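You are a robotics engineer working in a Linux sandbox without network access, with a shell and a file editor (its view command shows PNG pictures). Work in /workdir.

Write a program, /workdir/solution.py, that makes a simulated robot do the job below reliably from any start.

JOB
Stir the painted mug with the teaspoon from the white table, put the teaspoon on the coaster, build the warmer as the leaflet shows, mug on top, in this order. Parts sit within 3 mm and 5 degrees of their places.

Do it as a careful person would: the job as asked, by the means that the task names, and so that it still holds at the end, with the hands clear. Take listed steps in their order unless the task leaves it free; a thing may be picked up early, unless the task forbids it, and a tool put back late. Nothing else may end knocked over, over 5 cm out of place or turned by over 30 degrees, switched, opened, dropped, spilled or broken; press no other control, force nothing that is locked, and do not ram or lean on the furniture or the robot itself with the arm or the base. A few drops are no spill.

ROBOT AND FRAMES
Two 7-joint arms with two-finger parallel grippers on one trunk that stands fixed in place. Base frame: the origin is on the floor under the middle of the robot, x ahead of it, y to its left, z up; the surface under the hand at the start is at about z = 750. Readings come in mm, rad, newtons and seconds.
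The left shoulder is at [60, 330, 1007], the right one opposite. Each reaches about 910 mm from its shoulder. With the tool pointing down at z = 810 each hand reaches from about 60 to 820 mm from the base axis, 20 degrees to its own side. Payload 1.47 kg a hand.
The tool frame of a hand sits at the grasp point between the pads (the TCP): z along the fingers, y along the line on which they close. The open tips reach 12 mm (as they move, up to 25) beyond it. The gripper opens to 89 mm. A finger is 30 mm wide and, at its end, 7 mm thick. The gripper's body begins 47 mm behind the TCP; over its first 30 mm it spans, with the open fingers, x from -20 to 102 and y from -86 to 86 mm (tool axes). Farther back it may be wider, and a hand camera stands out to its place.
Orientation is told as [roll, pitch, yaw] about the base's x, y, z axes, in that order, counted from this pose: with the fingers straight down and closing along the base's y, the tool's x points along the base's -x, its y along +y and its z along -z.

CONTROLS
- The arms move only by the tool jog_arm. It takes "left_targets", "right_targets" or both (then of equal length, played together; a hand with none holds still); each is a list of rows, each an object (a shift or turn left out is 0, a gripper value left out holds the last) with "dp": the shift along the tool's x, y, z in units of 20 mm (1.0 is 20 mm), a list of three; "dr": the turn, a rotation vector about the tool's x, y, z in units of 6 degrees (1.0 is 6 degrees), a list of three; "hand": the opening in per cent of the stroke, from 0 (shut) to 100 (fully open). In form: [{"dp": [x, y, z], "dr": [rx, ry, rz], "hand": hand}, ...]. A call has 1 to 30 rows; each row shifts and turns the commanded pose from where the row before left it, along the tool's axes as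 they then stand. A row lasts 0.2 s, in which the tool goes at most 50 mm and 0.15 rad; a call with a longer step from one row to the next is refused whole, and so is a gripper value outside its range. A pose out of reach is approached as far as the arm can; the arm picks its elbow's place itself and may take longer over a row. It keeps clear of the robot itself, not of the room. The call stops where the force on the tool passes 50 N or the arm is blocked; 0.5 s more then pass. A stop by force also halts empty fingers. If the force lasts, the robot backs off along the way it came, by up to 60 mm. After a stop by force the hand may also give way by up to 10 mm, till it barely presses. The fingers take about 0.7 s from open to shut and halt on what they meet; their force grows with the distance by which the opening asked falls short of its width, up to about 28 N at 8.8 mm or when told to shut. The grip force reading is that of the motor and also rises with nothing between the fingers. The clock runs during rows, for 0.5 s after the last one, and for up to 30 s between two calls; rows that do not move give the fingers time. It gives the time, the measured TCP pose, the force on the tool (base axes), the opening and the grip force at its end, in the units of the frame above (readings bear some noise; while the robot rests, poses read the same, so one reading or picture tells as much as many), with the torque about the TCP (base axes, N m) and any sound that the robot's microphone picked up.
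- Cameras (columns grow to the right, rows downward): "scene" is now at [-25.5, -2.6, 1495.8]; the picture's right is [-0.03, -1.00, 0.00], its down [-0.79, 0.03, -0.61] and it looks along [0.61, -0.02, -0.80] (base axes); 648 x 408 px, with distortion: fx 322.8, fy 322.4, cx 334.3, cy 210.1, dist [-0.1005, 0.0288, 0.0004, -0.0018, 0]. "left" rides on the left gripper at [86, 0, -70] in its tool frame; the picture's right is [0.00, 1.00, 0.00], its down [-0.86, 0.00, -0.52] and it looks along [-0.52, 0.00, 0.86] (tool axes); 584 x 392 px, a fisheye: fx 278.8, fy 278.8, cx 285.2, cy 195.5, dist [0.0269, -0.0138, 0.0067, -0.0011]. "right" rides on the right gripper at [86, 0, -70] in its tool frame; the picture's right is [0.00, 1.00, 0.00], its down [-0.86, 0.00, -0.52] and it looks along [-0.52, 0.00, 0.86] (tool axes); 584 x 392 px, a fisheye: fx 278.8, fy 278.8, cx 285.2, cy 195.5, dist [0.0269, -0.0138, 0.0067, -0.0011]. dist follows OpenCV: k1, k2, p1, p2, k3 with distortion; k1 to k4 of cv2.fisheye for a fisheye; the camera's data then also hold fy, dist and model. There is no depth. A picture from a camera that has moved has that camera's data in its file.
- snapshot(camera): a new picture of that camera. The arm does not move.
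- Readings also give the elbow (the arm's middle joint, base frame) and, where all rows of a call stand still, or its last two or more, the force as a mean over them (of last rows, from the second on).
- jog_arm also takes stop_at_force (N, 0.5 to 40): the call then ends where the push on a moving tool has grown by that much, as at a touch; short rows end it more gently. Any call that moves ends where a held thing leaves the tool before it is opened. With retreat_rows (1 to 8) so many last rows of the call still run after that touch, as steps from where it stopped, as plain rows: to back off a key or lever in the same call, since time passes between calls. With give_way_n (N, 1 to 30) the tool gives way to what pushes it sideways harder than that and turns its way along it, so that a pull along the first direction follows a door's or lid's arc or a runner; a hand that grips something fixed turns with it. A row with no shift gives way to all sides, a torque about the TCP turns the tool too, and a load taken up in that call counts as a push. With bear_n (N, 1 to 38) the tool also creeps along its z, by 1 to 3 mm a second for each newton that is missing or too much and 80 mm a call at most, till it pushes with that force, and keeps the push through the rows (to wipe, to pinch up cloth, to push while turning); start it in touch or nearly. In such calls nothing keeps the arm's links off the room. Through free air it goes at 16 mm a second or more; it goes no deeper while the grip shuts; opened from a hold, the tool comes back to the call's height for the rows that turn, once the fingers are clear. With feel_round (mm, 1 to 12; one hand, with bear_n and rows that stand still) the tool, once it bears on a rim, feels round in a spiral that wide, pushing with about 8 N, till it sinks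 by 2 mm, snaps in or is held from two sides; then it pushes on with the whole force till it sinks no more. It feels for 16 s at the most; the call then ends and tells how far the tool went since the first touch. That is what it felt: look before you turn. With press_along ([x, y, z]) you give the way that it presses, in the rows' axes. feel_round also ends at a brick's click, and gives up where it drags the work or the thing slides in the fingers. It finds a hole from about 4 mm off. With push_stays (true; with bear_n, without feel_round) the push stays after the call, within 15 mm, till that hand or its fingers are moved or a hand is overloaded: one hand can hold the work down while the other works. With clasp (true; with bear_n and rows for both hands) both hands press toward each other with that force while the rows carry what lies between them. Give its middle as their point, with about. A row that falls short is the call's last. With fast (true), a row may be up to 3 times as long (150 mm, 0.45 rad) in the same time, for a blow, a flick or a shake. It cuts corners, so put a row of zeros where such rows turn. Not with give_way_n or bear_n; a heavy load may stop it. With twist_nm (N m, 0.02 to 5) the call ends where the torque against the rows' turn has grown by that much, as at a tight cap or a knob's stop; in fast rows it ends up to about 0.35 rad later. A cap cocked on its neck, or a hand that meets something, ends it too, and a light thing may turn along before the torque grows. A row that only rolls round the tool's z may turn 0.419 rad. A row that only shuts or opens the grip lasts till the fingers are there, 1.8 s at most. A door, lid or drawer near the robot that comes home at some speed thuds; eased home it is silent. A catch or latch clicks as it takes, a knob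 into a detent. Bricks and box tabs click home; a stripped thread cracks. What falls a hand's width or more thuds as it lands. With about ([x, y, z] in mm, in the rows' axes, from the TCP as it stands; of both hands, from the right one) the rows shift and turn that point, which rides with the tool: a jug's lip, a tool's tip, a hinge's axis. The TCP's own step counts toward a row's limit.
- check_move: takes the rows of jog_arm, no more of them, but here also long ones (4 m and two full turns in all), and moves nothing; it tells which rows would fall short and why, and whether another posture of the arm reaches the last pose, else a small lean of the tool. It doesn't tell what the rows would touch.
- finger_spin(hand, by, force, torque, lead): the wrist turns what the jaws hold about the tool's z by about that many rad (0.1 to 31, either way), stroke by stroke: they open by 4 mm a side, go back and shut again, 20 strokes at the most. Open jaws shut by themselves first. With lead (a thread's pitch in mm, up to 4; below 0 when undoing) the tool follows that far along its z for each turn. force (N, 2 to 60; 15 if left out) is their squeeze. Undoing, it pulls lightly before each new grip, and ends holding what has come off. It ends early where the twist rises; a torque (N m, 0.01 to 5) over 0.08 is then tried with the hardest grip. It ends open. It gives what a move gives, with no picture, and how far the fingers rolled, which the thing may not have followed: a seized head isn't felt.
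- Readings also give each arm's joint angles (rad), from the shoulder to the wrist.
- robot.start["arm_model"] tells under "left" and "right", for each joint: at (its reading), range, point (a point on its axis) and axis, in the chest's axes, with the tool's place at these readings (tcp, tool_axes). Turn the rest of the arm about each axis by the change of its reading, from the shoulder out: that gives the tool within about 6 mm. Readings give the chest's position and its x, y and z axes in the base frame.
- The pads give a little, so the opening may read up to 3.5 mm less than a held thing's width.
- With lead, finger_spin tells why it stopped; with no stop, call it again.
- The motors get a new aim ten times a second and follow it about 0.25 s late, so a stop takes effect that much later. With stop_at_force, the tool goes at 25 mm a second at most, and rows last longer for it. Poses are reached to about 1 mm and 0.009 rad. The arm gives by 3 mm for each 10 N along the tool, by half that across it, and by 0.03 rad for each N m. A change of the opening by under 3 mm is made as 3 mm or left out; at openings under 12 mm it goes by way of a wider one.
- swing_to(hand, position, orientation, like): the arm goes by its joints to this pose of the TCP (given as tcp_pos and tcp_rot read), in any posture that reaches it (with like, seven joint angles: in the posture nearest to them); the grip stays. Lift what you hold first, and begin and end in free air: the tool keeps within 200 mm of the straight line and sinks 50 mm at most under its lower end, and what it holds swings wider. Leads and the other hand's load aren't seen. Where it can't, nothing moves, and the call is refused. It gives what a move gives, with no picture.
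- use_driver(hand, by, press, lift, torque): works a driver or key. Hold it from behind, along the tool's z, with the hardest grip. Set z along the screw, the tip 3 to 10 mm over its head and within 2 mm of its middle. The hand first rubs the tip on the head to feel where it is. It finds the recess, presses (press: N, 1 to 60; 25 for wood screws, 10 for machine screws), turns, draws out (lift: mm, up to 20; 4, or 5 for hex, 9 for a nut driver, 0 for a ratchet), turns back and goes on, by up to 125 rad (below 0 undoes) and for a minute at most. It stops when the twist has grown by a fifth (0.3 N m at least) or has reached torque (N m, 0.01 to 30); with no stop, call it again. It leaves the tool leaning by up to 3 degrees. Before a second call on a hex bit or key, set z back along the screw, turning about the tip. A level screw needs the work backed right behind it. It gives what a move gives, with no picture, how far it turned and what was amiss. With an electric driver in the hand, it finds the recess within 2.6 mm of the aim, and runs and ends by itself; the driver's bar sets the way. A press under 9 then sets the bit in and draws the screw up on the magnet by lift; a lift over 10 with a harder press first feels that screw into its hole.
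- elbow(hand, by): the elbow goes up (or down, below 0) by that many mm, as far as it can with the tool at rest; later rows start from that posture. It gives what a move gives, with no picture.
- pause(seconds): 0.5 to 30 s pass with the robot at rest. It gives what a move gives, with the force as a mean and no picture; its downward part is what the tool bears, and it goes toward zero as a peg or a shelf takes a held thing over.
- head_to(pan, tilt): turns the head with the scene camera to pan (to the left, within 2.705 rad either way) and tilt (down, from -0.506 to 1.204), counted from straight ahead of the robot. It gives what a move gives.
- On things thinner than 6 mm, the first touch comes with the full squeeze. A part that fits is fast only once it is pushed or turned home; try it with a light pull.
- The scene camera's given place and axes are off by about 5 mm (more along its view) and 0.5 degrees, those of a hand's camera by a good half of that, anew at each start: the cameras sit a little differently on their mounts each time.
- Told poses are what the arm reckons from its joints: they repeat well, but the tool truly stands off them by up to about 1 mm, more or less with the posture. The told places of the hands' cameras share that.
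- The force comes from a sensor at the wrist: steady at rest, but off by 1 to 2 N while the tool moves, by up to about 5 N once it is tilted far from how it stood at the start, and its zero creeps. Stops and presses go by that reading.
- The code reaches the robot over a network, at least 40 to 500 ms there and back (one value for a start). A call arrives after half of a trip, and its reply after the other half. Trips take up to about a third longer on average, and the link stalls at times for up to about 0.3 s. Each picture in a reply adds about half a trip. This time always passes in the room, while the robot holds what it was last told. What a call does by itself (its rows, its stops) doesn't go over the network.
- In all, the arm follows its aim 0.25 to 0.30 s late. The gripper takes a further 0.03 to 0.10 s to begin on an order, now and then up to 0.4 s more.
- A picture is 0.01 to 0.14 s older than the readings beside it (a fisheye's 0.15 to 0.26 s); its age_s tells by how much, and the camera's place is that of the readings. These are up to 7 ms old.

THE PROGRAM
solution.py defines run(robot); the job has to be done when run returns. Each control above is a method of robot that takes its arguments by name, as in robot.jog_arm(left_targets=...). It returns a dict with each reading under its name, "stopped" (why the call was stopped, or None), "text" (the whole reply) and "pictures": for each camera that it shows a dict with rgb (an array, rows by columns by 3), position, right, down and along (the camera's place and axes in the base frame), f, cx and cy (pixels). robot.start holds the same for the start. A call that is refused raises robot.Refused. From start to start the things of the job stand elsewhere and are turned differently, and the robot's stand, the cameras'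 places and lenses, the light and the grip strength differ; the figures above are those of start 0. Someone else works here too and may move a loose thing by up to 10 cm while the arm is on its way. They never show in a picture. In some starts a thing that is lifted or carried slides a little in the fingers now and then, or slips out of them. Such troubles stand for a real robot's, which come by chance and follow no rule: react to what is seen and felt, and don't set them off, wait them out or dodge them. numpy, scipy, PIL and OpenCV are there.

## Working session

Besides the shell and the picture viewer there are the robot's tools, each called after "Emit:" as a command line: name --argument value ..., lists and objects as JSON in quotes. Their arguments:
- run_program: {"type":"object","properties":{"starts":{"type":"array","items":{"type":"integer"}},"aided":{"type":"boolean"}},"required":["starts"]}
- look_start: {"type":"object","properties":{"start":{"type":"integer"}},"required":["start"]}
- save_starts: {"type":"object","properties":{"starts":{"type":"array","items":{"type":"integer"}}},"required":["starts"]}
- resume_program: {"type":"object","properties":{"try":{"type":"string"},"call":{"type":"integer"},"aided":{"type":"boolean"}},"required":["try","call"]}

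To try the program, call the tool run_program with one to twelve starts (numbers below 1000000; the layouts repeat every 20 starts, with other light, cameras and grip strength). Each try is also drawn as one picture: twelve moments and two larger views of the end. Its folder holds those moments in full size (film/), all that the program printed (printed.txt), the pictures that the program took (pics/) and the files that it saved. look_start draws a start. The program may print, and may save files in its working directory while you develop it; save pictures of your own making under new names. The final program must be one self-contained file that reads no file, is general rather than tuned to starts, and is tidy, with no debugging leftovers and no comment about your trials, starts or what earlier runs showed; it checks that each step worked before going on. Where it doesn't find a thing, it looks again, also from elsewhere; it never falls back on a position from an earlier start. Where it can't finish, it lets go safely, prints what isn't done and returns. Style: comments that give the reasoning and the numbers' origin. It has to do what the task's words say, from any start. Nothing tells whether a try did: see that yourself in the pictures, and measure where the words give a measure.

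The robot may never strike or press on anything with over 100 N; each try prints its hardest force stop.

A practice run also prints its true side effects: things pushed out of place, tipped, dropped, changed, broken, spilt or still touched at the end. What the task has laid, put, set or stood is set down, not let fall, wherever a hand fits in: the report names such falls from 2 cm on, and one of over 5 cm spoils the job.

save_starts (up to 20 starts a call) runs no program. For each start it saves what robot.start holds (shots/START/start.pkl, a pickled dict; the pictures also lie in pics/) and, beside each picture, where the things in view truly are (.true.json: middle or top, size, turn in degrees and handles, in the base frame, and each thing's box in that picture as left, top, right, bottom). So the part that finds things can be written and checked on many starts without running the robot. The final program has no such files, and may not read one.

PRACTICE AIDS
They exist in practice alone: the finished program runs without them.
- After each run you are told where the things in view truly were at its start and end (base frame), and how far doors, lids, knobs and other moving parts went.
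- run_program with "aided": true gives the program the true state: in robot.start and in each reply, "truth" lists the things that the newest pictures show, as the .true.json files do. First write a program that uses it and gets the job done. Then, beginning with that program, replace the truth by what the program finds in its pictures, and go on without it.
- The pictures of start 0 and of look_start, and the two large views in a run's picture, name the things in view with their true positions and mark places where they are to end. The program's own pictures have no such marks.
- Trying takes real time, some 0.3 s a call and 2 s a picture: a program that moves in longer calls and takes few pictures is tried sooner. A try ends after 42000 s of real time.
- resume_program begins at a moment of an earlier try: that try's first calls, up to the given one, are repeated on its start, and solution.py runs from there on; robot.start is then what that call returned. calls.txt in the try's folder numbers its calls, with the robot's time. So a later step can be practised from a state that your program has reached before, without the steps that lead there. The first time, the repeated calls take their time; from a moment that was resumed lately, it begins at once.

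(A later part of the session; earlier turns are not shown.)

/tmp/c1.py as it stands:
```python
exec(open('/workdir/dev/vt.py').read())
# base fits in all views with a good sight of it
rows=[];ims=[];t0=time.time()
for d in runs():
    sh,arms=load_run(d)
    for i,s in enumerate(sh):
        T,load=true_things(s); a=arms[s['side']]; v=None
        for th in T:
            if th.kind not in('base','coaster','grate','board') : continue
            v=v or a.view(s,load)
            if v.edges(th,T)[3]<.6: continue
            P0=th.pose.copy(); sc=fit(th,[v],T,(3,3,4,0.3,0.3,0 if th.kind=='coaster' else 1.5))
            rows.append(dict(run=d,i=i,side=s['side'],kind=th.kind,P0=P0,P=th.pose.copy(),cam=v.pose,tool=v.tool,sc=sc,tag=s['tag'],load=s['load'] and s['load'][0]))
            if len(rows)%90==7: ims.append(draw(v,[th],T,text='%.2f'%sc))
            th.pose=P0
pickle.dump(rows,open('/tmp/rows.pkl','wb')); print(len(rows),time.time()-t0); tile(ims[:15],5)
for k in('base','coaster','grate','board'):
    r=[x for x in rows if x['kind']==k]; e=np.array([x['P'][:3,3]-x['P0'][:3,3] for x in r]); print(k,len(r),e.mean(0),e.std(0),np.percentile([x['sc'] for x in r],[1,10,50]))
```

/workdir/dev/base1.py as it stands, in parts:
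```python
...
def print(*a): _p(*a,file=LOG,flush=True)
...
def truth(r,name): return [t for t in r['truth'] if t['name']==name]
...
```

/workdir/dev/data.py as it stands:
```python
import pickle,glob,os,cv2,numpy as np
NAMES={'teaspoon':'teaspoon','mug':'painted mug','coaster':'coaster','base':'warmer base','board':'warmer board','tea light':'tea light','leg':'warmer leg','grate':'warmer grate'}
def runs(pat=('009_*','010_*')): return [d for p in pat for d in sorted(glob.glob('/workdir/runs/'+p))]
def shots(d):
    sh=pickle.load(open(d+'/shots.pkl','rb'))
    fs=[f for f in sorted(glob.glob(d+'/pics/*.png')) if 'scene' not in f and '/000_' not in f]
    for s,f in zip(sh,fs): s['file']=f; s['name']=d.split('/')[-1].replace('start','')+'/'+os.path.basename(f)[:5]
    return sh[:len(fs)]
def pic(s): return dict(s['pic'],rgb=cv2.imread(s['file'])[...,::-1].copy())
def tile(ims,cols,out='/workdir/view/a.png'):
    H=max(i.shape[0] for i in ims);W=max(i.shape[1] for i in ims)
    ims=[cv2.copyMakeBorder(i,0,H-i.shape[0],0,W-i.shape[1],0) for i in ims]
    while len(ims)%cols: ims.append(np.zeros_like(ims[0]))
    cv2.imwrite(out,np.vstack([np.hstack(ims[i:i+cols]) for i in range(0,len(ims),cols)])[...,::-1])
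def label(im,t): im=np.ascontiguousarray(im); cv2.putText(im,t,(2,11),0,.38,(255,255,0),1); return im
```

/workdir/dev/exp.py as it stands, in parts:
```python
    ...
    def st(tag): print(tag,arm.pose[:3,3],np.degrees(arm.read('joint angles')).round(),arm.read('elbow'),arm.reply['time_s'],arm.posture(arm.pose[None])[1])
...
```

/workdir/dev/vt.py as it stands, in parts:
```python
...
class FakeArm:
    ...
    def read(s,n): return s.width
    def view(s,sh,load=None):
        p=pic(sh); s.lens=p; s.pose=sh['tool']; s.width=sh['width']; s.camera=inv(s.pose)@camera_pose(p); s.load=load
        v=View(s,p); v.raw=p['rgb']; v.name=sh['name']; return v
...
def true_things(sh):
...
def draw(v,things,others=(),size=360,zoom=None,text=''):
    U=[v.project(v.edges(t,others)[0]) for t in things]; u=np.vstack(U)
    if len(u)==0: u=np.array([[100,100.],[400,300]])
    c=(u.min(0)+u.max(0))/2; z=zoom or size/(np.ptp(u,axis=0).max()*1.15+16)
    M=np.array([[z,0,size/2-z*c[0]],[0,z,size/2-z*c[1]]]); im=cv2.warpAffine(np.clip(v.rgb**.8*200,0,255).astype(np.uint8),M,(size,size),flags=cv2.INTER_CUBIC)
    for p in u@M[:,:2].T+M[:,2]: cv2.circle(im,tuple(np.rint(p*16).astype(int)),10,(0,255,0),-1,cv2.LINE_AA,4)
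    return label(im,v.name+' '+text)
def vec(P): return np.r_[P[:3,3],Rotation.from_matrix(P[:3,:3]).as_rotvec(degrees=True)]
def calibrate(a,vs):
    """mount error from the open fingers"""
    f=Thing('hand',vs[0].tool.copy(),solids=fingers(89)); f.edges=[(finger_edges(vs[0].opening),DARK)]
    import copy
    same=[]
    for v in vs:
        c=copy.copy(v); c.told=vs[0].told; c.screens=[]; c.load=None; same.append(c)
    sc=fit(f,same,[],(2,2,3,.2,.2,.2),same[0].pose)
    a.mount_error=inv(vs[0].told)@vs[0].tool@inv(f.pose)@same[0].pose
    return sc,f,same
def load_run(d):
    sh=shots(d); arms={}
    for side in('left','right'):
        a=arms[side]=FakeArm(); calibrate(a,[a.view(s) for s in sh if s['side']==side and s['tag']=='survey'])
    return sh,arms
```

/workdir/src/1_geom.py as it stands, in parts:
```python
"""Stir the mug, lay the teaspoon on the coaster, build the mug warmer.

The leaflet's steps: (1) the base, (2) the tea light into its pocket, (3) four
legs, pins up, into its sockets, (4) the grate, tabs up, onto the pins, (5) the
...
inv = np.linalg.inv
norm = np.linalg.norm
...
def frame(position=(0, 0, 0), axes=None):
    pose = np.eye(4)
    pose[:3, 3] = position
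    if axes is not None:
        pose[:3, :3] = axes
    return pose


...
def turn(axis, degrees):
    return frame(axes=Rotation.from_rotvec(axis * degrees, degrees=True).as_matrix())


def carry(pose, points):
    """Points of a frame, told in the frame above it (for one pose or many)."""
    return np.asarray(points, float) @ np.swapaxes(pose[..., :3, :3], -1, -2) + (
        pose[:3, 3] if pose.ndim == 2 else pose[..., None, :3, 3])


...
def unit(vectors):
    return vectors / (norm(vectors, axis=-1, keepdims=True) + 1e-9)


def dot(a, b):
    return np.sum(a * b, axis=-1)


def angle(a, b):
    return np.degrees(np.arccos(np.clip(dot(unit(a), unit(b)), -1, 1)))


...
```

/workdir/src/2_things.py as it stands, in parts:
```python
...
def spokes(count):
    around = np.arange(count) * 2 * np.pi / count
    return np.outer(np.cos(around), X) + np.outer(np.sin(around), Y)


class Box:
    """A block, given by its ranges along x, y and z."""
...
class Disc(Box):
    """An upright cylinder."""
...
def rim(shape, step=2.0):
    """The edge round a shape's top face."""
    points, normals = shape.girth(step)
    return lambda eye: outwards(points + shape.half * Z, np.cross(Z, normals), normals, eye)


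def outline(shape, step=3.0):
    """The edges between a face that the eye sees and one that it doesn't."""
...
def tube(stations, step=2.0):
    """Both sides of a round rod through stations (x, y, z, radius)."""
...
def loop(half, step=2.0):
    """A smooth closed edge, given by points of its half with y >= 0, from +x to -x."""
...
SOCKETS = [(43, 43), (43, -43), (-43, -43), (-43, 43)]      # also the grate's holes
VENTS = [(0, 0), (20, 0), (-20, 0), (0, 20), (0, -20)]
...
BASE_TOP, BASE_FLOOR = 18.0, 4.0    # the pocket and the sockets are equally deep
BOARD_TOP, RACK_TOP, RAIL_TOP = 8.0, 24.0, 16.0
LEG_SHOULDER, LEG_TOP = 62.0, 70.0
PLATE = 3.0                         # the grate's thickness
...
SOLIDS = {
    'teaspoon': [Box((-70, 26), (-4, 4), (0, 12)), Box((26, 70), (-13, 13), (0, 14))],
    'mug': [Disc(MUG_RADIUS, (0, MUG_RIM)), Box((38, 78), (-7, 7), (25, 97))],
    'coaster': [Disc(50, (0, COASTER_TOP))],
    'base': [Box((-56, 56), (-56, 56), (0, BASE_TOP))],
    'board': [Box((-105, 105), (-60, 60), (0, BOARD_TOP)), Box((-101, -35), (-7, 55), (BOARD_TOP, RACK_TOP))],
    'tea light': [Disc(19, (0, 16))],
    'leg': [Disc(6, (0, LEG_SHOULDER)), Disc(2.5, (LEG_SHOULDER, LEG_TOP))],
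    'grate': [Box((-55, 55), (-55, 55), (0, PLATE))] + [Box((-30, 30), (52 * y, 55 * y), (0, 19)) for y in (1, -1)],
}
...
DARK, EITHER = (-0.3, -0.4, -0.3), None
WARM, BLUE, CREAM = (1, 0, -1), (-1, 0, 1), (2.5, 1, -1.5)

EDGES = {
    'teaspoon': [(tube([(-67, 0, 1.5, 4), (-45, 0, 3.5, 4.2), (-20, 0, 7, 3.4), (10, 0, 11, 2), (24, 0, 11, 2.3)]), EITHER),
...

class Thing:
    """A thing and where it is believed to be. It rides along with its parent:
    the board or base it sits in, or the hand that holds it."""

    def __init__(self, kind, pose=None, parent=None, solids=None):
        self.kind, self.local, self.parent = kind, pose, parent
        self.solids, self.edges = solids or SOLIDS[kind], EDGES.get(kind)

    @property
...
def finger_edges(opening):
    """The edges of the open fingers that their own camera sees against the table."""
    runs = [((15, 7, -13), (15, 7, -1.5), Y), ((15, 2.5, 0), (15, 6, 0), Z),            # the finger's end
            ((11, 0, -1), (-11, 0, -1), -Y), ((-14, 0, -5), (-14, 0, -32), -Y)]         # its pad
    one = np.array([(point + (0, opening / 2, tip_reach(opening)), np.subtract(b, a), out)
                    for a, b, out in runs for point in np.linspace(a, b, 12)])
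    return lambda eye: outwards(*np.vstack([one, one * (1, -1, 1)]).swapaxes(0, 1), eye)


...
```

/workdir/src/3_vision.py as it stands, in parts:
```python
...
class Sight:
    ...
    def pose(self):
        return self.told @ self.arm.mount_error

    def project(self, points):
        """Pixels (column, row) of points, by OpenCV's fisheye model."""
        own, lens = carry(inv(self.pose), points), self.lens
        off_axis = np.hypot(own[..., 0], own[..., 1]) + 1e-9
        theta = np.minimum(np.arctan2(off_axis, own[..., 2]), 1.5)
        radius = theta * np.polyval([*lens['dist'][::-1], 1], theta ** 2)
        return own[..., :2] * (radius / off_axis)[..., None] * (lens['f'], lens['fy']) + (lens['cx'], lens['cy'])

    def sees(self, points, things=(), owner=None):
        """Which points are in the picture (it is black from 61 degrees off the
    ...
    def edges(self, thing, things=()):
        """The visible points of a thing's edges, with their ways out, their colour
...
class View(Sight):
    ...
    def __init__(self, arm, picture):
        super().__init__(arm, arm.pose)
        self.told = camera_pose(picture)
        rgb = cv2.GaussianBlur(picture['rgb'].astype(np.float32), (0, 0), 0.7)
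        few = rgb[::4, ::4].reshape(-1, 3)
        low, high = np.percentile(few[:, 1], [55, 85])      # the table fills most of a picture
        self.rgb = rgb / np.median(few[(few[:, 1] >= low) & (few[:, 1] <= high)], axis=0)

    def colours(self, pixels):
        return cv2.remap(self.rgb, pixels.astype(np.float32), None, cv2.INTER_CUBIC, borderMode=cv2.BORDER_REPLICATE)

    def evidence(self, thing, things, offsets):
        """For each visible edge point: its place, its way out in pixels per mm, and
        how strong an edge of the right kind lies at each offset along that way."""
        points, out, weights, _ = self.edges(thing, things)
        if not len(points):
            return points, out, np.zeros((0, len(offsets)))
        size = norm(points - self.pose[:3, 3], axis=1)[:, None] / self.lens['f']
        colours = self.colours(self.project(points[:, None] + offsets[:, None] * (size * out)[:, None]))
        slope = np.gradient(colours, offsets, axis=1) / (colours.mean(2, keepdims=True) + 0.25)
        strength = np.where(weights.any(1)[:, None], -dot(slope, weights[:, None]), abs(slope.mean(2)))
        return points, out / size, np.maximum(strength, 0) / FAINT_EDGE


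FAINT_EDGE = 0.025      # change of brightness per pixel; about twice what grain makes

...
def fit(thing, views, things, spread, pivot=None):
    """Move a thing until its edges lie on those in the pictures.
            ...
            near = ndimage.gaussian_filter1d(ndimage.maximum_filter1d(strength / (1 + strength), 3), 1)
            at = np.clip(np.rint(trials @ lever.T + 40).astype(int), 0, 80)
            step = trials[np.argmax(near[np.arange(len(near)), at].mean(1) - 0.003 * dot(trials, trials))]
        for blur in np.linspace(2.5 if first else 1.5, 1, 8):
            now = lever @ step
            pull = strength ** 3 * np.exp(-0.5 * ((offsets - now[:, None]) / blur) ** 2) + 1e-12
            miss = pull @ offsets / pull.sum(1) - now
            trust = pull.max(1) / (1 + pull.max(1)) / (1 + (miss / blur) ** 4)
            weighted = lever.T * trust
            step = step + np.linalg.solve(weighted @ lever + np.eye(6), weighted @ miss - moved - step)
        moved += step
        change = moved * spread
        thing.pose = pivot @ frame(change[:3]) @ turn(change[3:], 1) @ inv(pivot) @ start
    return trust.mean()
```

View /workdir/view/a.png

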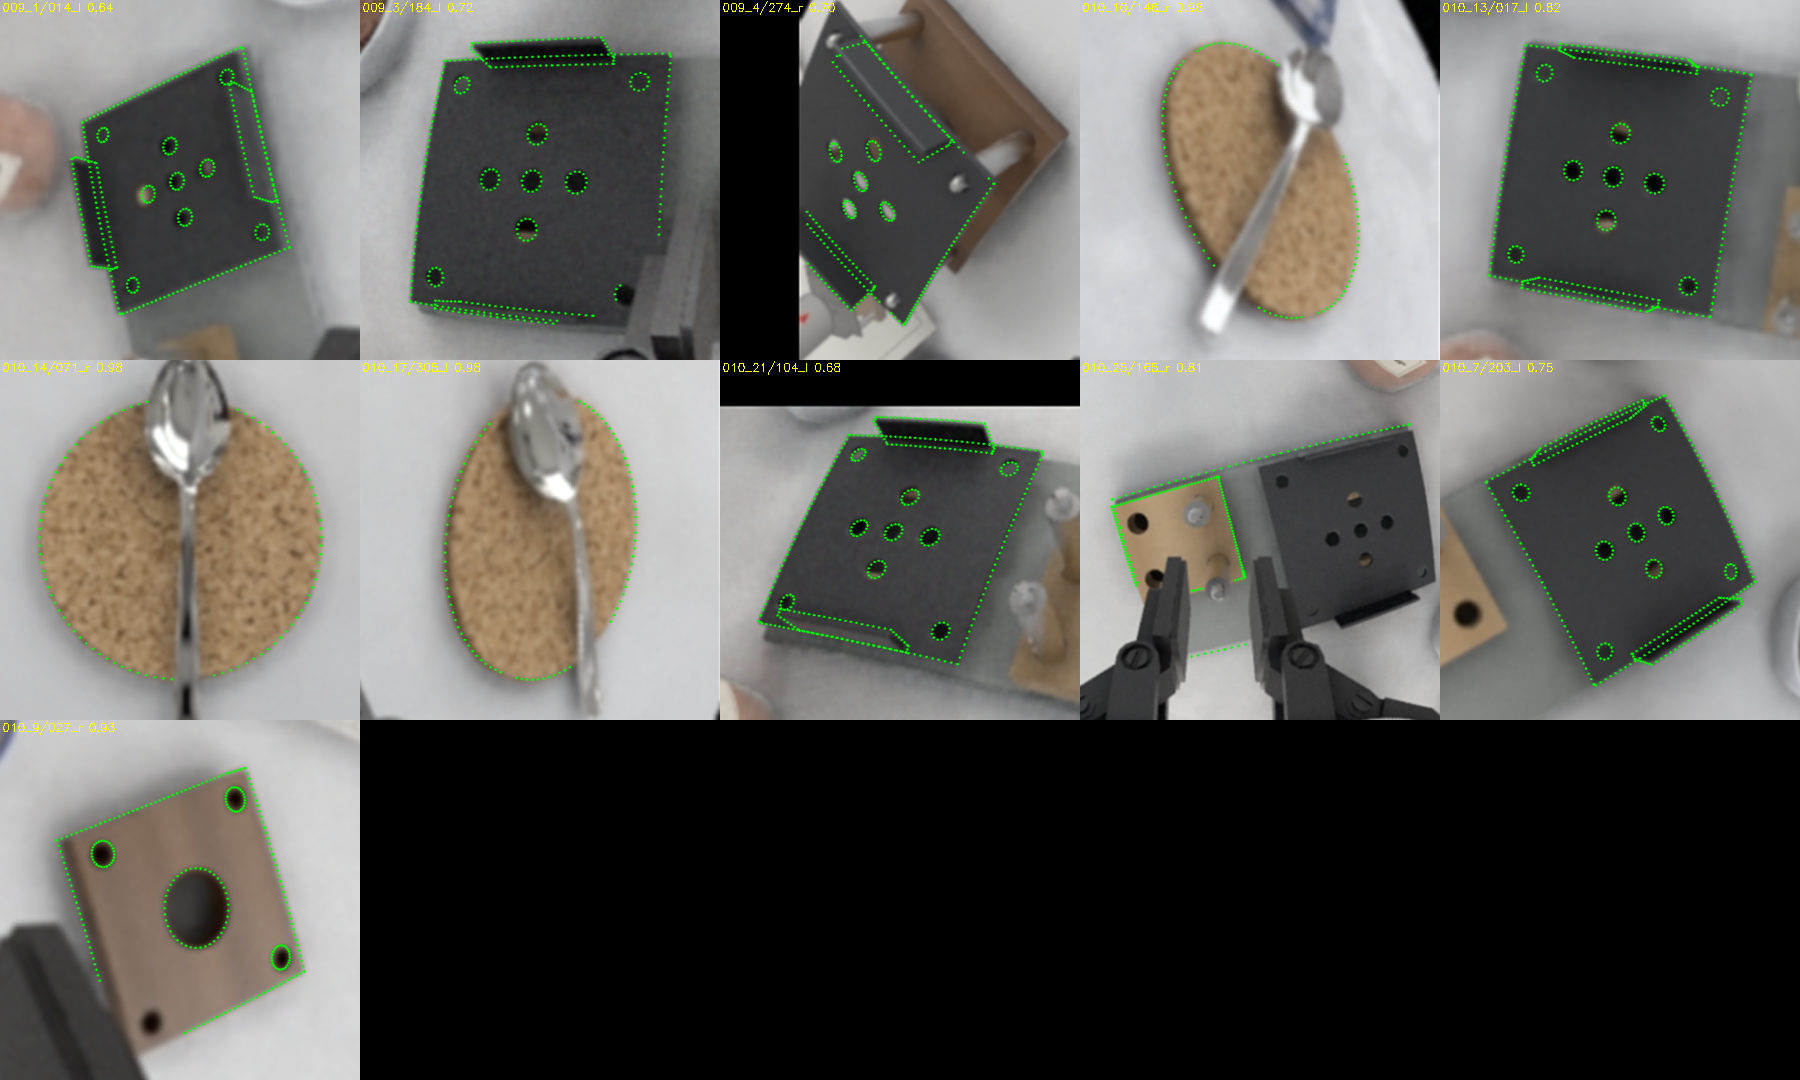

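```bash
cd /workdir && python3 - <<'E'
p='/workdir/src/3_vision.py'; s=open(p).read()
s=s.replace("""        slope = np.gradient(colours, offsets, axis=1) / (colours.mean(2, keepdims=True) + 0.25)
""","""        light = ndimage.maximum_filter1d(colours.mean(2, keepdims=True), 15, axis=1)
        slope = np.gradient(colours, offsets, axis=1) / (light + 0.2)
""")
open(p,'w').write(s)
E
sed -i 's/(3,3,4,0.3,0.3/(5,5,8,0.3,0.3/' /tmp/c1.py; python3 /tmp/c1.py; cat > /tmp/c2.py <<'E'
exec(open('/workdir/dev/vt.py').read())
rows=pickle.load(open('/tmp/rows.pkl','rb')); kinds=['base','coaster','grate','board']
cams=sorted({(r['run'],r['side']) for r in rows}); n=len(cams)
A=[];b=[];N=6+8+n*12
for r in rows:
    R=r['cam'][:3,:3]; p=carry(inv(r['cam']),r['P0'][:3,3]); e=R.T@(r['P'][:3,3]-r['P0'][:3,3]); u=unit(p); D=norm(p)/300
    if angle(u,Z)>45: continue
    J=np.zeros((3,N)); S=np.hstack([np.eye(3),np.radians(np.cross(np.eye(3),p)).T]); J[:,:6]=S; k=kinds.index(r['kind']); J[:,6+2*k]=u*D; J[:,7+2*k]=u*D*D
    c=14+12*cams.index((r['run'],r['side'])); J[:,c:c+6]=S; J[:,c+6:c+9]=R.T; J[:,c+9:c+12]=R.T@np.radians(np.cross(np.eye(3),r['P0'][:3,3]-(600,0,750))).T
    W=np.eye(3)-.5*np.outer(u,u); A.append(W@J/.6); b.append(W@e/.6)
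A=np.vstack(A);b=np.hstack(b); pr=np.r_[[10]*3,[1]*3,[5]*8,np.tile([.5,.5,.7,.25,.25,.05,1,1,1,.1,.1,.1],n)]
w=np.ones(len(b))
for _ in range(4):
    H=(A.T*w)@A+np.diag(pr**-2.); x=np.linalg.solve(H,(A.T*w)@b); res=b-A@x; w=1/(1+(res/2)**2)
sd=np.sqrt(np.diag(inv(H)))
print('global',x[:6],sd[:6]); print('depth',x[6:14],sd[6:14]); print('per cam sd',x[14:].reshape(n,12).std(0)); print('res',np.median(abs(res.reshape(-1,3)),0)*.6*1.48)
q=np.array([0,30,130.]); print('err at fingers',x[:3]+np.radians(np.cross(x[3:6],q)))
np.save('/tmp/g.npy',x[:6])
# finger residuals under the corrected mounts
G=frame(-x[:3])@turn(-x[3:6],1); R=[];M=[]
for d in runs():
    sh=shots(d)
    for side in('left','right'):
        a=FakeArm(); vs=[a.view(s) for s in sh if s['side']==side and s['tag']=='survey']
        sc,f,same=calibrate(a,vs); f.pose=vs[0].tool; a.mount_error=a.mount_error@G; off=np.arange(-7,7.1,.25); M.append(vec(a.mount_error))
        ev=[v.evidence(f,[],off) for v in same]; st=np.mean([e[2] for e in ev],0)**3; out=ev[0][1]@f.pose[:3,:3]
        R.append((st@off/st.sum(1)/norm(out,axis=1)).reshape(2,4,12))
print('mean mount',np.mean(M,0)); print(np.median(R,0).mean(0)); print(unit(out)[5:48:12]); print('asym',(np.median(R,0)[0]-np.median(R,0)[1]).mean(1))
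E
python3 /tmp/c2.py
```

```text
971 41.09445405006409
base 227 [ 0.97 -0.05 -3.76] [1.57 2.02 1.99] [0.81 0.87 0.96]
coaster 213 [ 0.66 -4.96 -7.28] [2.82 4.45 3.27] [0.94 0.96 0.97]
grate 343 [ 0.67 -0.14 -1.78] [2.08 3.28 4.  ] [0.57 0.64 0.74]
board 188 [ 0.45  0.49 -2.37] [1.45 1.7  2.11] [0.68 0.73 0.84]
global [ 0.01 -0.92  1.54 -0.07 -0.06 -0.02] [0.13 0.14 0.18 0.04 0.04 0.01]
depth [ 1.78  0.67  4.57  1.55  1.85 -0.4  -1.86  2.69] [0.29 0.18 0.35 0.21 0.27 0.18 0.39 0.27]
per cam sd [0.27 0.28 0.5  0.16 0.12 0.03 0.61 0.48 0.62 0.06 0.02 0.05]
res [0.46 0.4  0.62]
err at fingers [-0.12 -0.76  1.51]
mean mount [ 0.43 -0.38  1.04 -0.14  0.09  0.01]
[[ 0.51  0.51  0.51  0.5   0.51  0.49  0.5   0.48  0.47  0.45  0.27 -0.78]
 [-1.38 -1.31 -1.29 -1.28 -1.28 -1.28 -1.28 -1.28 -1.28 -1.28 -1.28 -1.27]
 [-0.54 -0.49 -0.51 -0.5  -0.52 -0.53 -0.52 -0.52 -0.53 -0.54 -0.56 -0.55]
 [ 0.02  0.04  0.05  0.05  0.06  0.06  0.07  0.05  0.05  0.07  0.07  0.06]]
[[ 0.58  0.81  0.  ]
 [ 0.77 -0.    0.64]
 [ 0.   -0.88  0.47]
 [-0.4  -0.92 -0.  ]]
asym [ 0.13 -0.06 -0.22 -0.18]
```

```bash
cd /workdir && python3 - <<'E'
p='/workdir/src/3_vision.py'; s=open(p).read()
s=s.replace("rgb = cv2.GaussianBlur(picture['rgb'].astype(np.float32), (0, 0), 0.7)","rgb = cv2.GaussianBlur(picture['rgb'].astype(np.float32) ** 2.2, (0, 0), 0.7)")
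s=s.replace("(light + 0.2)","(light + 0.04)").replace("FAINT_EDGE = 0.025 ","FAINT_EDGE = 0.05  ")
s=s.replace("weighted = lever.T * trust","weighted = 0.2 * lever.T * trust    # neighbouring points err alike")
open(p,'w').write(s)
p='/workdir/src/2_things.py'; s=open(p).read()
s=s.replace("((15, 7, -13), (15, 7, -1.5), Y), ((15, 2.5, 0), (15, 6, 0), Z), ","((15, 7.6, -14), (15, 7.6, -3.5), Y), ((15, 2.5, -2), (15, 6, -2), Z), ").replace("((11, 0, -1), (-11, 0, -1), -Y), ((-14, 0, -5), (-14, 0, -32), -Y)","((11, 0, -2.1), (-11, 0, -2.1), -Y), ((-14.1, 0, -6), (-14.1, 0, -32), -Y)")
open(p,'w').write(s)
E
sed -i 's/v.rgb\*\*.8\*200/v.rgb**.38*200/' dev/vt.py; python3 /tmp/c1.py; python3 /tmp/c2.py
```

```text
966 50.80567193031311
base 226 [ 0.47  0.28 -0.72] [1.22 1.2  1.27] [0.79 0.87 0.96]
coaster 212 [-0.17 -4.18 -2.84] [2.55 3.06 2.68] [0.65 0.86 0.92]
grate 342 [ 0.08 -0.67  1.38] [1.75 2.81 3.54] [0.52 0.59 0.7 ]
board 186 [-0.14  0.16 -0.45] [2.06 1.36 2.76] [0.61 0.71 0.82]
global [-0.06  0.26 -0.5   0.08 -0.05 -0.03] [0.13 0.14 0.18 0.04 0.04 0.01]
depth [ 3.27 -0.91 12.34 -4.56  2.59 -2.13 -1.22  1.88] [0.29 0.18 0.38 0.23 0.28 0.2  0.4  0.27]
per cam sd [0.26 0.33 0.49 0.15 0.13 0.04 0.62 0.47 0.56 0.06 0.04 0.05]
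res [0.51 0.47 0.61]
err at fingers [-0.15  0.08 -0.46]
mean mount [ 0.53 -0.24  1.3  -0.11  0.06  0.03]
[[ 0.03  0.03  0.03  0.02  0.03  0.02  0.02  0.01  0.03  0.01  0.02 -0.01]
 [ 0.11  0.11  0.11  0.11  0.08  0.09  0.11  0.11  0.12  0.12  0.12  0.12]
 [ 0.12  0.2   0.21  0.21  0.21  0.2   0.2   0.2   0.19  0.19  0.19  0.18]
 [ 0.21  0.2   0.2   0.19  0.21  0.19  0.21  0.2   0.2   0.21  0.21  0.22]]
[[ 0.59  0.81  0.  ]
 [ 0.76  0.    0.65]
 [ 0.   -0.88  0.47]
 [-0.4  -0.92 -0.  ]]
asym [ 0.22 -0.1  -0.25 -0.21]
```

```bash
cd /workdir && python3 - <<'E'
p='/workdir/src/3_vision.py'; s=open(p).read()
s=s.replace(" ** 2.2,",",").replace("(light + 0.04)","(light + 0.2)").replace("FAINT_EDGE = 0.05  ","FAINT_EDGE = 0.02  ")
open(p,'w').write(s)
E
sed -i 's/v.rgb\*\*.38\*200/v.rgb**.8*200/' dev/vt.py; python3 /tmp/c1.py; python3 /tmp/c2.py | head -6; cat > /tmp/c3.py <<'E'
exec(open('/workdir/dev/vt.py').read())
import collections
D=collections.defaultdict(list); off=np.arange(-5,5.1,.25); ims=collections.defaultdict(list)
for d in runs():
    sh,arms=load_run(d)
    for i,s in enumerate(sh):
        T,load=true_things(s); a=arms[s['side']]; v=None
        for th in T:
            if th.kind not in sys.argv[1:] or th.tilt>3 or norm(s['pic']['position']-th.centre)>300: continue
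            if th.kind=='teaspoon' and th.centre[2]>759: continue
            v=v or a.view(s,load)
            if v.edges(th,T)[3]<.55: continue
            P0=th.pose.copy(); sc=fit(th,[v],T,(2,2,0.1,0,0,0 if th.kind in('coaster','tea light') else 0.5))
            p,o,st=v.evidence(th,T,off); w=st**4+1e-9; r=w@off/w.sum(1)/norm(o,axis=1); ok=st.max(1)>1.3
            D[th.kind].append(np.c_[carry(inv(th.pose),p),unit(o)@th.pose[:3,:3],r][ok]); D['e'+th.kind].append(np.r_[th.place-P0[:3,3],vec(inv(P0)@th.pose)[5],sc])
            ims[th.kind].append(draw(v,[th],T,text='%.2f'%sc))
pickle.dump({k:np.vstack(x) for k,x in D.items()},open('/tmp/res.pkl','wb'))
for k in sys.argv[1:]: e=np.array(D['e'+k]); print(k,len(e),e.mean(0),e.std(0),e[:,-1].min())
tile([i for k in ims for i in ims[k][::max(1,len(ims[k])//5)][:5]],5)
E
python3 /tmp/c3.py base coaster grate board mug "tea light" teaspoon; cat > /tmp/c4.py <<'E'
import pickle,numpy as np
R=pickle.load(open('/tmp/res.pkl','rb'))
def show(name,r):
    print(name,' '.join('[%d,%d):%.2f(%d)'%(a*10,b*10,np.median(r[m,6]),m.sum()) for a,b in((-1,-.5),(-.5,-.25),(-.25,0),(0,.25),(.25,.5),(.5,1)) for m in[(r[:,5]>=a)&(r[:,5]<b)] if m.sum()>30))
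r=R['base']; m=abs(r[:,:2]).max(1); show('base out',r[m>54]); show('pocket',r[m<25]); show('socket',r[(m>25)&(m<54)])
show('coaster',R['coaster']); show('tea',R['tea light'])
r=R['grate']; m=abs(r[:,:2]).max(1); show('grate x',r[abs(r[:,0])>54]); show('grate y',r[(abs(r[:,1])>54)&(abs(r[:,0])>33)&(abs(r[:,0])<54)]); show('tab top out',r[(r[:,2]>18)&(abs(r[:,1])>54)]);show('tab top in',r[(r[:,2]>18)&(abs(r[:,1])<53)]); show('tab end',r[(r[:,2]>5)&(r[:,2]<18)]); show('vent',r[m<30]); show('hole',r[(m>30)&(m<50)])
r=R['board']; rack=(r[:,0]>-103)&(r[:,0]<-30)&(r[:,1]>-12)&(r[:,1]<58.5)
for nm,q in(('rack',r[rack]),('board',r[~rack])):
    for i,ax in enumerate('xy'):
        for sg in(1,-1): show(f'{nm} {sg}{ax}',q[(q[:,3+i]*sg>0.3)&(abs(q[:,4-i])<0.01)])
r=R['mug']; rad=(r[:,0]*r[:,3]+r[:,1]*r[:,4]); show('mug out',r[rad>0]); show('mug in',r[rad<0])
r=R['teaspoon']
for a in range(-70,70,10): show(f'spoon {a+5}',r[(r[:,0]>a)&(r[:,0]<=a+10)])
E
python3 /tmp/c4.py
```

```text
967 42.768524169921875
base 226 [ 0.82  0.18 -1.55] [1.45 1.64 1.64] [0.81 0.88 0.97]
coaster 211 [ 0.37 -2.96 -3.76] [2.1  2.48 2.25] [0.92 0.96 0.98]
grate 344 [ 0.79 -0.03 -0.25] [1.5  2.33 2.46] [0.61 0.66 0.76]
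board 186 [ 0.49  0.38 -0.45] [1.33 1.42 1.92] [0.66 0.75 0.86]
global [-0.07  0.4  -0.08  0.14 -0.06 -0.01] [0.13 0.14 0.18 0.04 0.04 0.01]
depth [ 2.13  0.14  7.48 -1.74  1.67 -0.08 -0.9   1.79] [0.29 0.18 0.34 0.21 0.26 0.16 0.39 0.27]
per cam sd [0.32 0.32 0.42 0.16 0.15 0.04 0.61 0.46 0.57 0.06 0.02 0.05]
res [0.42 0.4  0.52]
err at fingers [-0.2   0.08 -0.01]
mean mount [ 0.53 -0.45  1.01 -0.15  0.08  0.01]
base 143 [ 0.1   0.08 -0.02  0.01  0.89] [0.82 0.88 0.02 0.22 0.08] 0.5732367248824305
coaster 77 [ 0.14 -0.61 -0.02 -0.    0.88] [0.6  1.1  0.01 0.   0.09] 0.6331075294327867
grate 240 [ 0.45  0.   -0.01 -0.02  0.74] [0.82 0.87 0.02 0.17 0.06] 0.570524493891567
board 128 [ 0.02 -0.14  0.   -0.05  0.77] [0.71 0.81 0.01 0.29 0.07] 0.6165923370277099
mug 75 [ 0.17 -0.23  0.04 -0.    0.77] [0.95 1.05 0.02 0.   0.11] 0.49929392520635907
tea light 189 [ 0.2  -0.06  0.01  0.    0.92] [1.42 2.23 0.01 0.   0.07] 0.6158002648012332
teaspoon 34 [-0.31  0.23 -0.   -0.    0.74] [0.88 0.66 0.   0.31 0.06] 0.6261922166733056
base out [-10,-5):-0.84(687) [-5,-2):-0.91(644) [-2,0):-0.57(2688) [0,2):-0.15(5300) [2,5):-0.20(6594) [5,10):-0.41(3797)
pocket [-10,-5):0.39(360) [-5,-2):0.31(298) [-2,0):0.31(574) [0,2):0.28(758) [2,5):0.25(193) [5,10):-0.22(441)
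socket [-10,-5):0.08(1164) [-5,-2):-0.16(1839) [-2,0):-0.17(2348) [0,2):-0.26(2107) [2,5):-0.13(1910) [5,10):-0.07(1394)
coaster [-10,-5):-1.02(441) [-5,-2):-0.65(782) [-2,0):-0.34(693) [0,2):-0.37(1246) [2,5):-0.53(1713) [5,10):-1.23(1516)
tea [-10,-5):-0.40(342) [-5,-2):0.15(1452) [-2,0):0.42(3735) [0,2):0.52(4405) [2,5):0.59(3602) [5,10):0.45(1058)
grate x [-10,-5):0.30(652) [-5,-2):0.23(3196) [-2,0):0.08(2790) [0,2):-0.03(2206) [2,5):-0.19(1154) [5,10):-0.39(6725)
grate y [-10,-5):0.13(93) [-5,-2):-0.00(316) [-2,0):0.05(634) [0,2):0.14(1614) [2,5):-0.19(1705) [5,10):-0.50(1306)
tab top out [0,2):-0.22(2412) [2,5):-0.79(2753) [5,10):-1.06(3013)
tab top in [0,2):-1.09(1004) [2,5):-1.45(618) [5,10):-1.43(570)
tab end [0,2):-0.51(3213)
vent [-10,-5):-0.75(2274) [-5,-2):-0.33(3003) [-2,0):-0.07(2502) [0,2):0.05(2617) [2,5):0.27(3039) [5,10):0.47(2725)
hole [-10,-5):-2.02(1517) [-5,-2):-0.48(1509) [-2,0):-0.24(1568) [0,2):-0.16(1505) [2,5):0.14(1569) [5,10):0.16(1673)
rack 1x [-10,-5):-0.25(121) [-5,-2):-0.21(266) [-2,0):-0.36(1328) [0,2):0.03(1402) [2,5):0.02(308) [5,10):-0.03(124)
rack -1x [-5,-2):0.20(102) [-2,0):0.02(363) [0,2):0.10(1046) [2,5):-0.11(1097) [5,10):-0.11(837)
rack 1y [-5,-2):0.55(140) [-2,0):0.57(556) [0,2):0.70(1310) [2,5):1.38(1094) [5,10):0.89(508)
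rack -1y [-10,-5):0.24(479) [-5,-2):0.54(168) [-2,0):0.44(630) [0,2):0.68(1736) [2,5):1.32(478) [5,10):1.19(78)
board 1x [0,2):-0.08(151) [2,5):-0.24(100) [5,10):-1.91(128)
board -1x [-5,-2):-0.31(67) [-2,0):-0.08(307) [0,2):-0.20(802) [2,5):0.35(920) [5,10):-1.04(428)
board 1y [-5,-2):-0.07(88) [-2,0):-0.39(567) [0,2):-0.53(1515) [2,5):0.03(668) [5,10):-0.37(444)
board -1y [-10,-5):0.31(179) [-5,-2):0.60(426) [-2,0):-1.61(335) [0,2):-2.48(351) [2,5):-2.16(1473) [5,10):-1.56(245)
mug out [-10,-5):-0.15(634) [-5,-2):0.06(560) [-2,0):0.15(685) [0,2):0.30(751) [2,5):0.45(907) [5,10):0.63(1639)
mug in [-10,-5):-1.35(1692) [-5,-2):-1.15(917) [-2,0):-0.84(755) [0,2):-0.54(693) [2,5):-0.38(572) [5,10):-0.33(636)
spoon -65 [-2,0):-0.14(135) [0,2):-0.42(136)
spoon -55 [-2,0):-0.29(169) [0,2):-0.24(170)
spoon -45 [-2,0):-0.61(169) [0,2):-0.44(169)
spoon -35 [-2,0):-0.73(166) [0,2):-0.86(169)
spoon -25 [-2,0):-0.71(167) [0,2):-0.78(166)
spoon -15 [-2,0):-0.88(167) [0,2):-0.94(166)
spoon -5 [-2,0):-0.81(169) [0,2):-0.75(164)
spoon 5 [-2,0):-0.85(165) [0,2):-0.83(164)
spoon 15 [-2,0):-0.85(168) [0,2):-0.73(170)
spoon 25 [-10,-5):-0.94(87) [-5,-2):-0.72(66) [-2,0):-0.29(163) [0,2):-0.16(111)
spoon 35 [-10,-5):-1.58(42) [-5,-2):-1.05(68) [-2,0):-0.93(156) [0,2):-0.76(138)
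spoon 45 [-2,0):-0.95(35) [0,2):-0.42(281)
spoon 55 [0,2):-0.31(201) [2,5):-0.42(94) [5,10):-0.40(36)
spoon 65 [0,2):-0.37(142) [2,5):-0.62(173) [5,10):-1.18(172)
```

```bash
cd /workdir && python3 - <<'E'
p='/workdir/src/2_things.py'; s=open(p).read()
a=s.index("EDGES = {"); b=s.index("class Thing:")
s=s[:a]+'''EDGES = {   # where they differ from the solids, it is by bevels
    'teaspoon': [(tube([(-68, 0, 1.5, 3.7), (-48, 0, 3.3, 3.9), (-20, 0, 7, 2.6), (10, 0, 11, 1.4), (24, 0, 11, 1.7)]),
                  EITHER),
                 (loop([(69, 0, 13), (63, 8, 12), (45, 14, 10), (31, 8.5, 9), (27, 0, 9)]), EITHER)],
    'mug': [(tube([(*(39.5 * spoke[:2]), 102, 1.4) for spoke in spokes(90)], 3), BLUE)],
    'coaster': [(outline(Disc(49.6, (1, 5))), WARM)],
    'base': [(outline(Box((-55.8, 55.8), (-55.8, 55.8), (1.2, BASE_TOP))), DARK), (rim(Disc(20, (0, BASE_TOP)), 3), DARK)]
            + [(rim(Disc(6.15, (0, BASE_TOP), *socket), 1.2), DARK) for socket in SOCKETS],
    'board': [(outline(Box((-104.5, 104.5), (-58.5, 59.5), (0, 7)), 5), DARK), (outline(SOLIDS['board'][1], 2), WARM)],
    'tea light': [(rim(Disc(19.3, (0, 16)), 1.2), CREAM)],
    'leg': [(tube([(0, 0, 1, 6), (0, 0, LEG_SHOULDER, 6)]), EITHER), (outline(SOLIDS['leg'][0], 1.5), EITHER),
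            (tube([(0, 0, LEG_SHOULDER, 2.5), (0, 0, LEG_TOP, 2.5)], 1), EITHER)],
    'grate': [(outline(solid), DARK) for solid in SOLIDS['grate']]
             + [(rim(Disc(3.9, (0, PLATE / 2), *hole)), EITHER) for hole in SOCKETS]
             + [(rim(Disc(4.5, (0, PLATE / 2), *hole)), EITHER) for hole in VENTS],
}


'''+s[b:]
s=s.replace("(-7, 55), (BOARD_TOP","(-8, 56), (BOARD_TOP").replace("(52 * y, 55 * y), (0, 19))","(52 * y, 55 * y), (0, 18))")
open(p,'w').write(s)
E
sed -i 's/(2,2,3,.2,.2,.2)/(2,2,4,0,0,.2)/' dev/vt.py
sed -i "s/vec(inv(P0)@th.pose)\[5\],sc\])/vec(inv(P0)@th.pose)[5],sc]); q=v.pose[:3,3]-p.mean(0); D['q'+th.kind].append(q[:2]\/q[2])/; s/e\[:,-1\].min())/e[:,-1].min(),'dz',-np.median(dot(e[:,:2],np.array(D['q'+k]))\/dot(np.array(D['q'+k]),np.array(D['q'+k]))),np.percentile(norm(e[:,:2],axis=1),[50,90,98]))/" /tmp/c3.py
python3 /tmp/c1.py; python3 /tmp/c2.py | head -6; python3 /tmp/c3.py base grate board mug "tea light" teaspoon
```

```text
960 40.117079973220825
base 224 [ 0.57  0.28 -0.75] [1.25 1.15 1.33] [0.84 0.9  0.98]
coaster 212 [ 0.49 -1.19 -0.83] [1.39 1.45 1.77] [0.97 0.98 0.99]
grate 343 [0.66 0.08 0.1 ] [1.49 2.02 2.44] [0.62 0.67 0.77]
board 181 [ 0.39  0.13 -0.24] [1.19 1.17 1.26] [0.84 0.86 0.91]
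global [-0.1   0.35  0.03  0.14 -0.07 -0.02] [0.13 0.14 0.18 0.04 0.04 0.01]
depth [ 1.33  0.01  1.03  0.55  0.99  0.16  1.4  -0.27] [0.29 0.17 0.34 0.21 0.26 0.16 0.37 0.25]
per cam sd [0.35 0.32 0.41 0.16 0.16 0.04 0.6  0.45 0.61 0.06 0.03 0.05]
res [0.4  0.37 0.42]
err at fingers [-0.24  0.03  0.1 ]
mean mount [ 0.61 -0.39  0.9  -0.14  0.07  0.02]
base 141 [ 0.1   0.07 -0.01  0.    0.92] [0.77 0.82 0.03 0.22 0.08] 0.4210511306245373 dz 0.26700503720104407 [0.88 1.62 2.81]
grate 240 [ 0.45  0.    0.   -0.03  0.76] [0.82 0.92 0.02 0.16 0.06] 0.569346086634738 dz 0.829085510101743 [0.99 1.98 2.88]
board 127 [-0.03  0.16 -0.   -0.03  0.89] [0.67 0.75 0.01 0.17 0.04] 0.754040227239111 dz 0.48205366651186243 [0.82 1.49 2.17]
mug 75 [ 0.14 -0.18  0.02 -0.    0.95] [0.92 0.99 0.02 0.   0.04] 0.7811198723697697 dz 0.5222385994667645 [0.99 2.07 3.05]
tea light 190 [ 0.2  -0.07  0.01  0.    0.97] [1.46 2.37 0.01 0.   0.06] 0.6832856226723331 dz 5.340516631503792 [1.86 4.11 6.76]
teaspoon 34 [-0.38 -0.32 -0.   -0.02  0.8 ] [0.94 0.65 0.   0.3  0.06] 0.6176800860376616 dz -1.5188199602263812 [0.97 1.69 2.52]
```

```bash
cd /workdir && sed -i "s/rim(Disc(19.3, (0, 16)), 1.2)/rim(Disc(18.8, (0, 20.5)), 1.2)/; s/'tea light': \[Disc(19, (0, 16))\]/'tea light': [Disc(19, (0, 20.5))]/" src/2_things.py && python3 /tmp/c3.py "tea light" && python3 - <<'E'
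exec(open('/workdir/dev/vt.py').read())
off=np.arange(-5,5.1,.25); obs=[]; ims=[]
for d in runs():
    sh,arms=load_run(d)
    for i,s in enumerate(sh):
        T,load=true_things(s); a=arms[s['side']]
        if load and load.kind=='tea light' and s['tag']=='over' and len(ims)<5:
            v=a.view(s,load); load.local=v.tool@load.local; P0=load.pose.copy(); fit(load,[v],T,(2,.3,2,.3,3,.3),frame(carry(load.pose,(0,0,10)),v.tool[:3,:3]))
            print(vec(inv(P0)@load.pose)); load.edges=[(outline(SOLIDS['tea light'][0]),DARK)]+load.edges; ims.append(draw(v,[load]))
        for th in T:
            if th.kind!='teaspoon' or th.tilt>3 or th.centre[2]>759 or norm(s['pic']['position']-th.centre)>480: continue
            v=a.view(s,load)
            if v.edges(th,T)[3]<.8: continue
            P0=th.pose.copy(); sc=fit(th,[v],T,(2,2,0,0,0,0.5))
            p,o,st=v.evidence(th,T,off); w=st**4*np.exp(-.5*(off/1.5)**2)+1e-9; r=w@off/w.sum(1)/norm(o,axis=1); ok=st.max(1)>1.3
            q=carry(inv(th.pose),p); m=unit(o); r=r+dot(p-carry(P0,q),m); obs.append(np.c_[q,m@th.pose[:3,:3],r][ok])
S=np.array([-68,-48,-20,10,24,31,45,63,69.]); n=len(obs); A=[];b=[]
for k,o in enumerate(obs):
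    B=np.array([np.interp(o[:,0],S,e) for e in np.eye(9)]).T; J=np.zeros((len(o),18+3*n)); J[:,:9]=B*o[:,5:6]; J[:,9:18]=B; J[:,18+3*k:21+3*k]=np.c_[o[:,3],o[:,4],np.radians(o[:,0]*o[:,4]-o[:,1]*o[:,3])]; A.append(J); b.append(o[:,6])
A=np.vstack(A);b=np.hstack(b); pr=np.r_[[5]*18,np.tile([1,1,.3],n)]; H=A.T@A+np.diag(pr**-2.); x=np.linalg.solve(H,A.T@b); print(n,S,x[:9],np.sqrt(np.diag(inv(H)))[:9],x[9:18],sep='\n'); tile(ims,5)
E
```

```text
tea light 186 [0.1  0.11 0.   0.   0.97] [0.59 0.77 0.01 0.   0.06] 0.5997432679971102 dz 1.007969170278602 [0.78 1.4  2.05]
[ 0.82  0.36 -0.66 -0.09  2.25  0.02]
[ 1.03 -0.35 -1.28  0.09  1.42 -0.01]
[ 1.17  0.27 -1.26 -0.04  2.67  0.01]
[ 0.02 -0.09 -0.77  1.93  0.5  -0.  ]
[ 0.76 -0.02 -1.4  -0.01  1.89 -0.  ]
78
[-68. -48. -20.  10.  24.  31.  45.  63.  69.]
[-0.63 -1.87  0.83  1.85  0.36  0.87 -0.46 -1.1  -1.85]
[0.38 0.31 0.27 0.26 0.27 0.23 0.26 0.23 0.24]
[-0.2  -0.24 -0.61 -0.71 -0.2  -0.31 -0.42  0.7   0.41]
```

View /workdir/view/a.png

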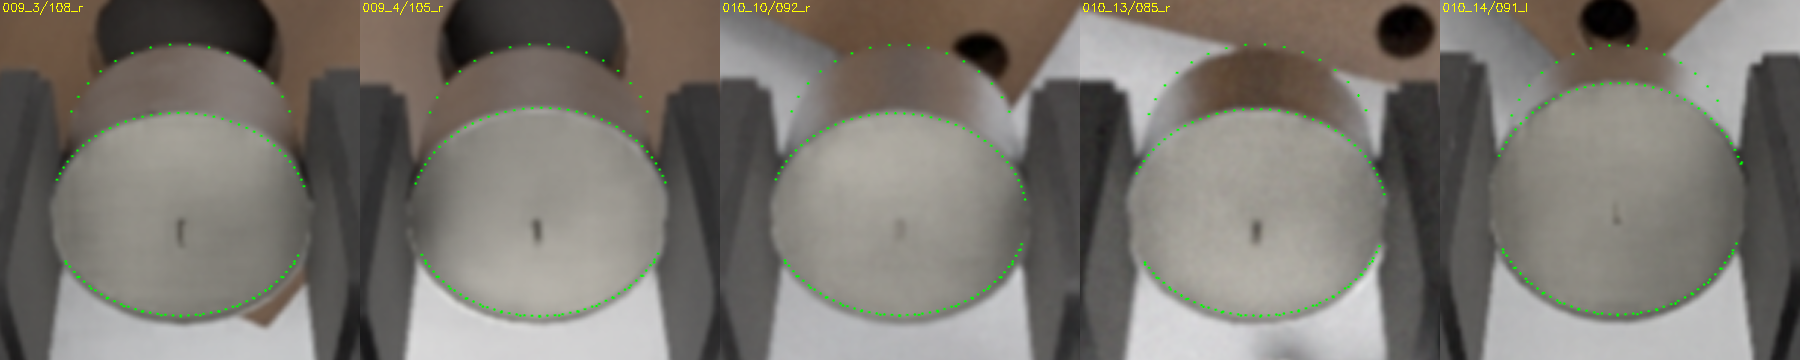

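```bash
cd /workdir
python3 - <<'E'
p='/workdir/src/2_things.py'; s=open(p).read()
s=s.replace("rim(Disc(18.8, (0, 20.5)), 1.2)","rim(Disc(18.6, (0, 21)), 1.2)").replace("Disc(19, (0, 20.5))","Disc(19, (0, 21))")
s=s.replace("[(-68, 0, 1.5, 3.7), (-48, 0, 3.3, 3.9), (-20, 0, 7, 2.6), (10, 0, 11, 1.4), (24, 0, 11, 1.7)]","[(-68, 0, 1, 3.7), (-48, 0, 1.8, 3.9), (-20, 0, 7.5, 2.4), (10, 0, 12.5, 1.3), (24, 0, 11, 1.7)]").replace("(69, 0, 13), (63, 8, 12), (45, 14, 10), (31, 8.5, 9), (27, 0, 9)","(69.5, 0, 11), (63, 8.7, 11), (45, 13.8, 9.5), (31, 8.5, 10), (27, 0, 10)")
open(p,'w').write(s)
exec(open('/workdir/dev/vt.py').read())
side=[];top=[]
for d in runs():
    sh,arms=load_run(d)
    for s in sh:
        T,load=true_things(s); a=arms[s['side']]
        for th in T:
            if th.kind!='mug': continue
            e=carry(inv(th.pose),s['pic']['position'])-(60,0,80)
            if norm(e)>330 or not(abs(e[1])/norm(e)>.7 or e[2]/norm(e)>.9 and abs(e[1])/norm(e)<.2): continue
            v=a.view(s,load)
            if not v.sees(carry(th.pose,[(78,0,70),(55,0,100),(55,0,30)]),T,th).all(): continue
            fit(th,[v],T,(1,1,0,0,0,0)); x,z=np.meshgrid(np.arange(20,90,.2),np.arange(110,10,-.2))
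            P=np.stack([x,0*x,z],-1) if abs(e[1])/norm(e)>.7 else np.stack([x,z-60,0*x+92],-1)
            im=np.clip(v.colours(v.project(carry(th.pose,P)))*200,0,255).astype(np.uint8)
            im[::50,::3]=(0,255,0); im[::3,::50]=(0,255,0); (side if abs(e[1])/norm(e)>.7 else top).append((norm(e),label(im,str(e.round()))))
side.sort(key=lambda x:x[0]);top.sort(key=lambda x:x[0]); print(len(side),len(top)); tile([i for _,i in side[:10:2]+top[:10:2]],5)
E
```

```text
13 27
```

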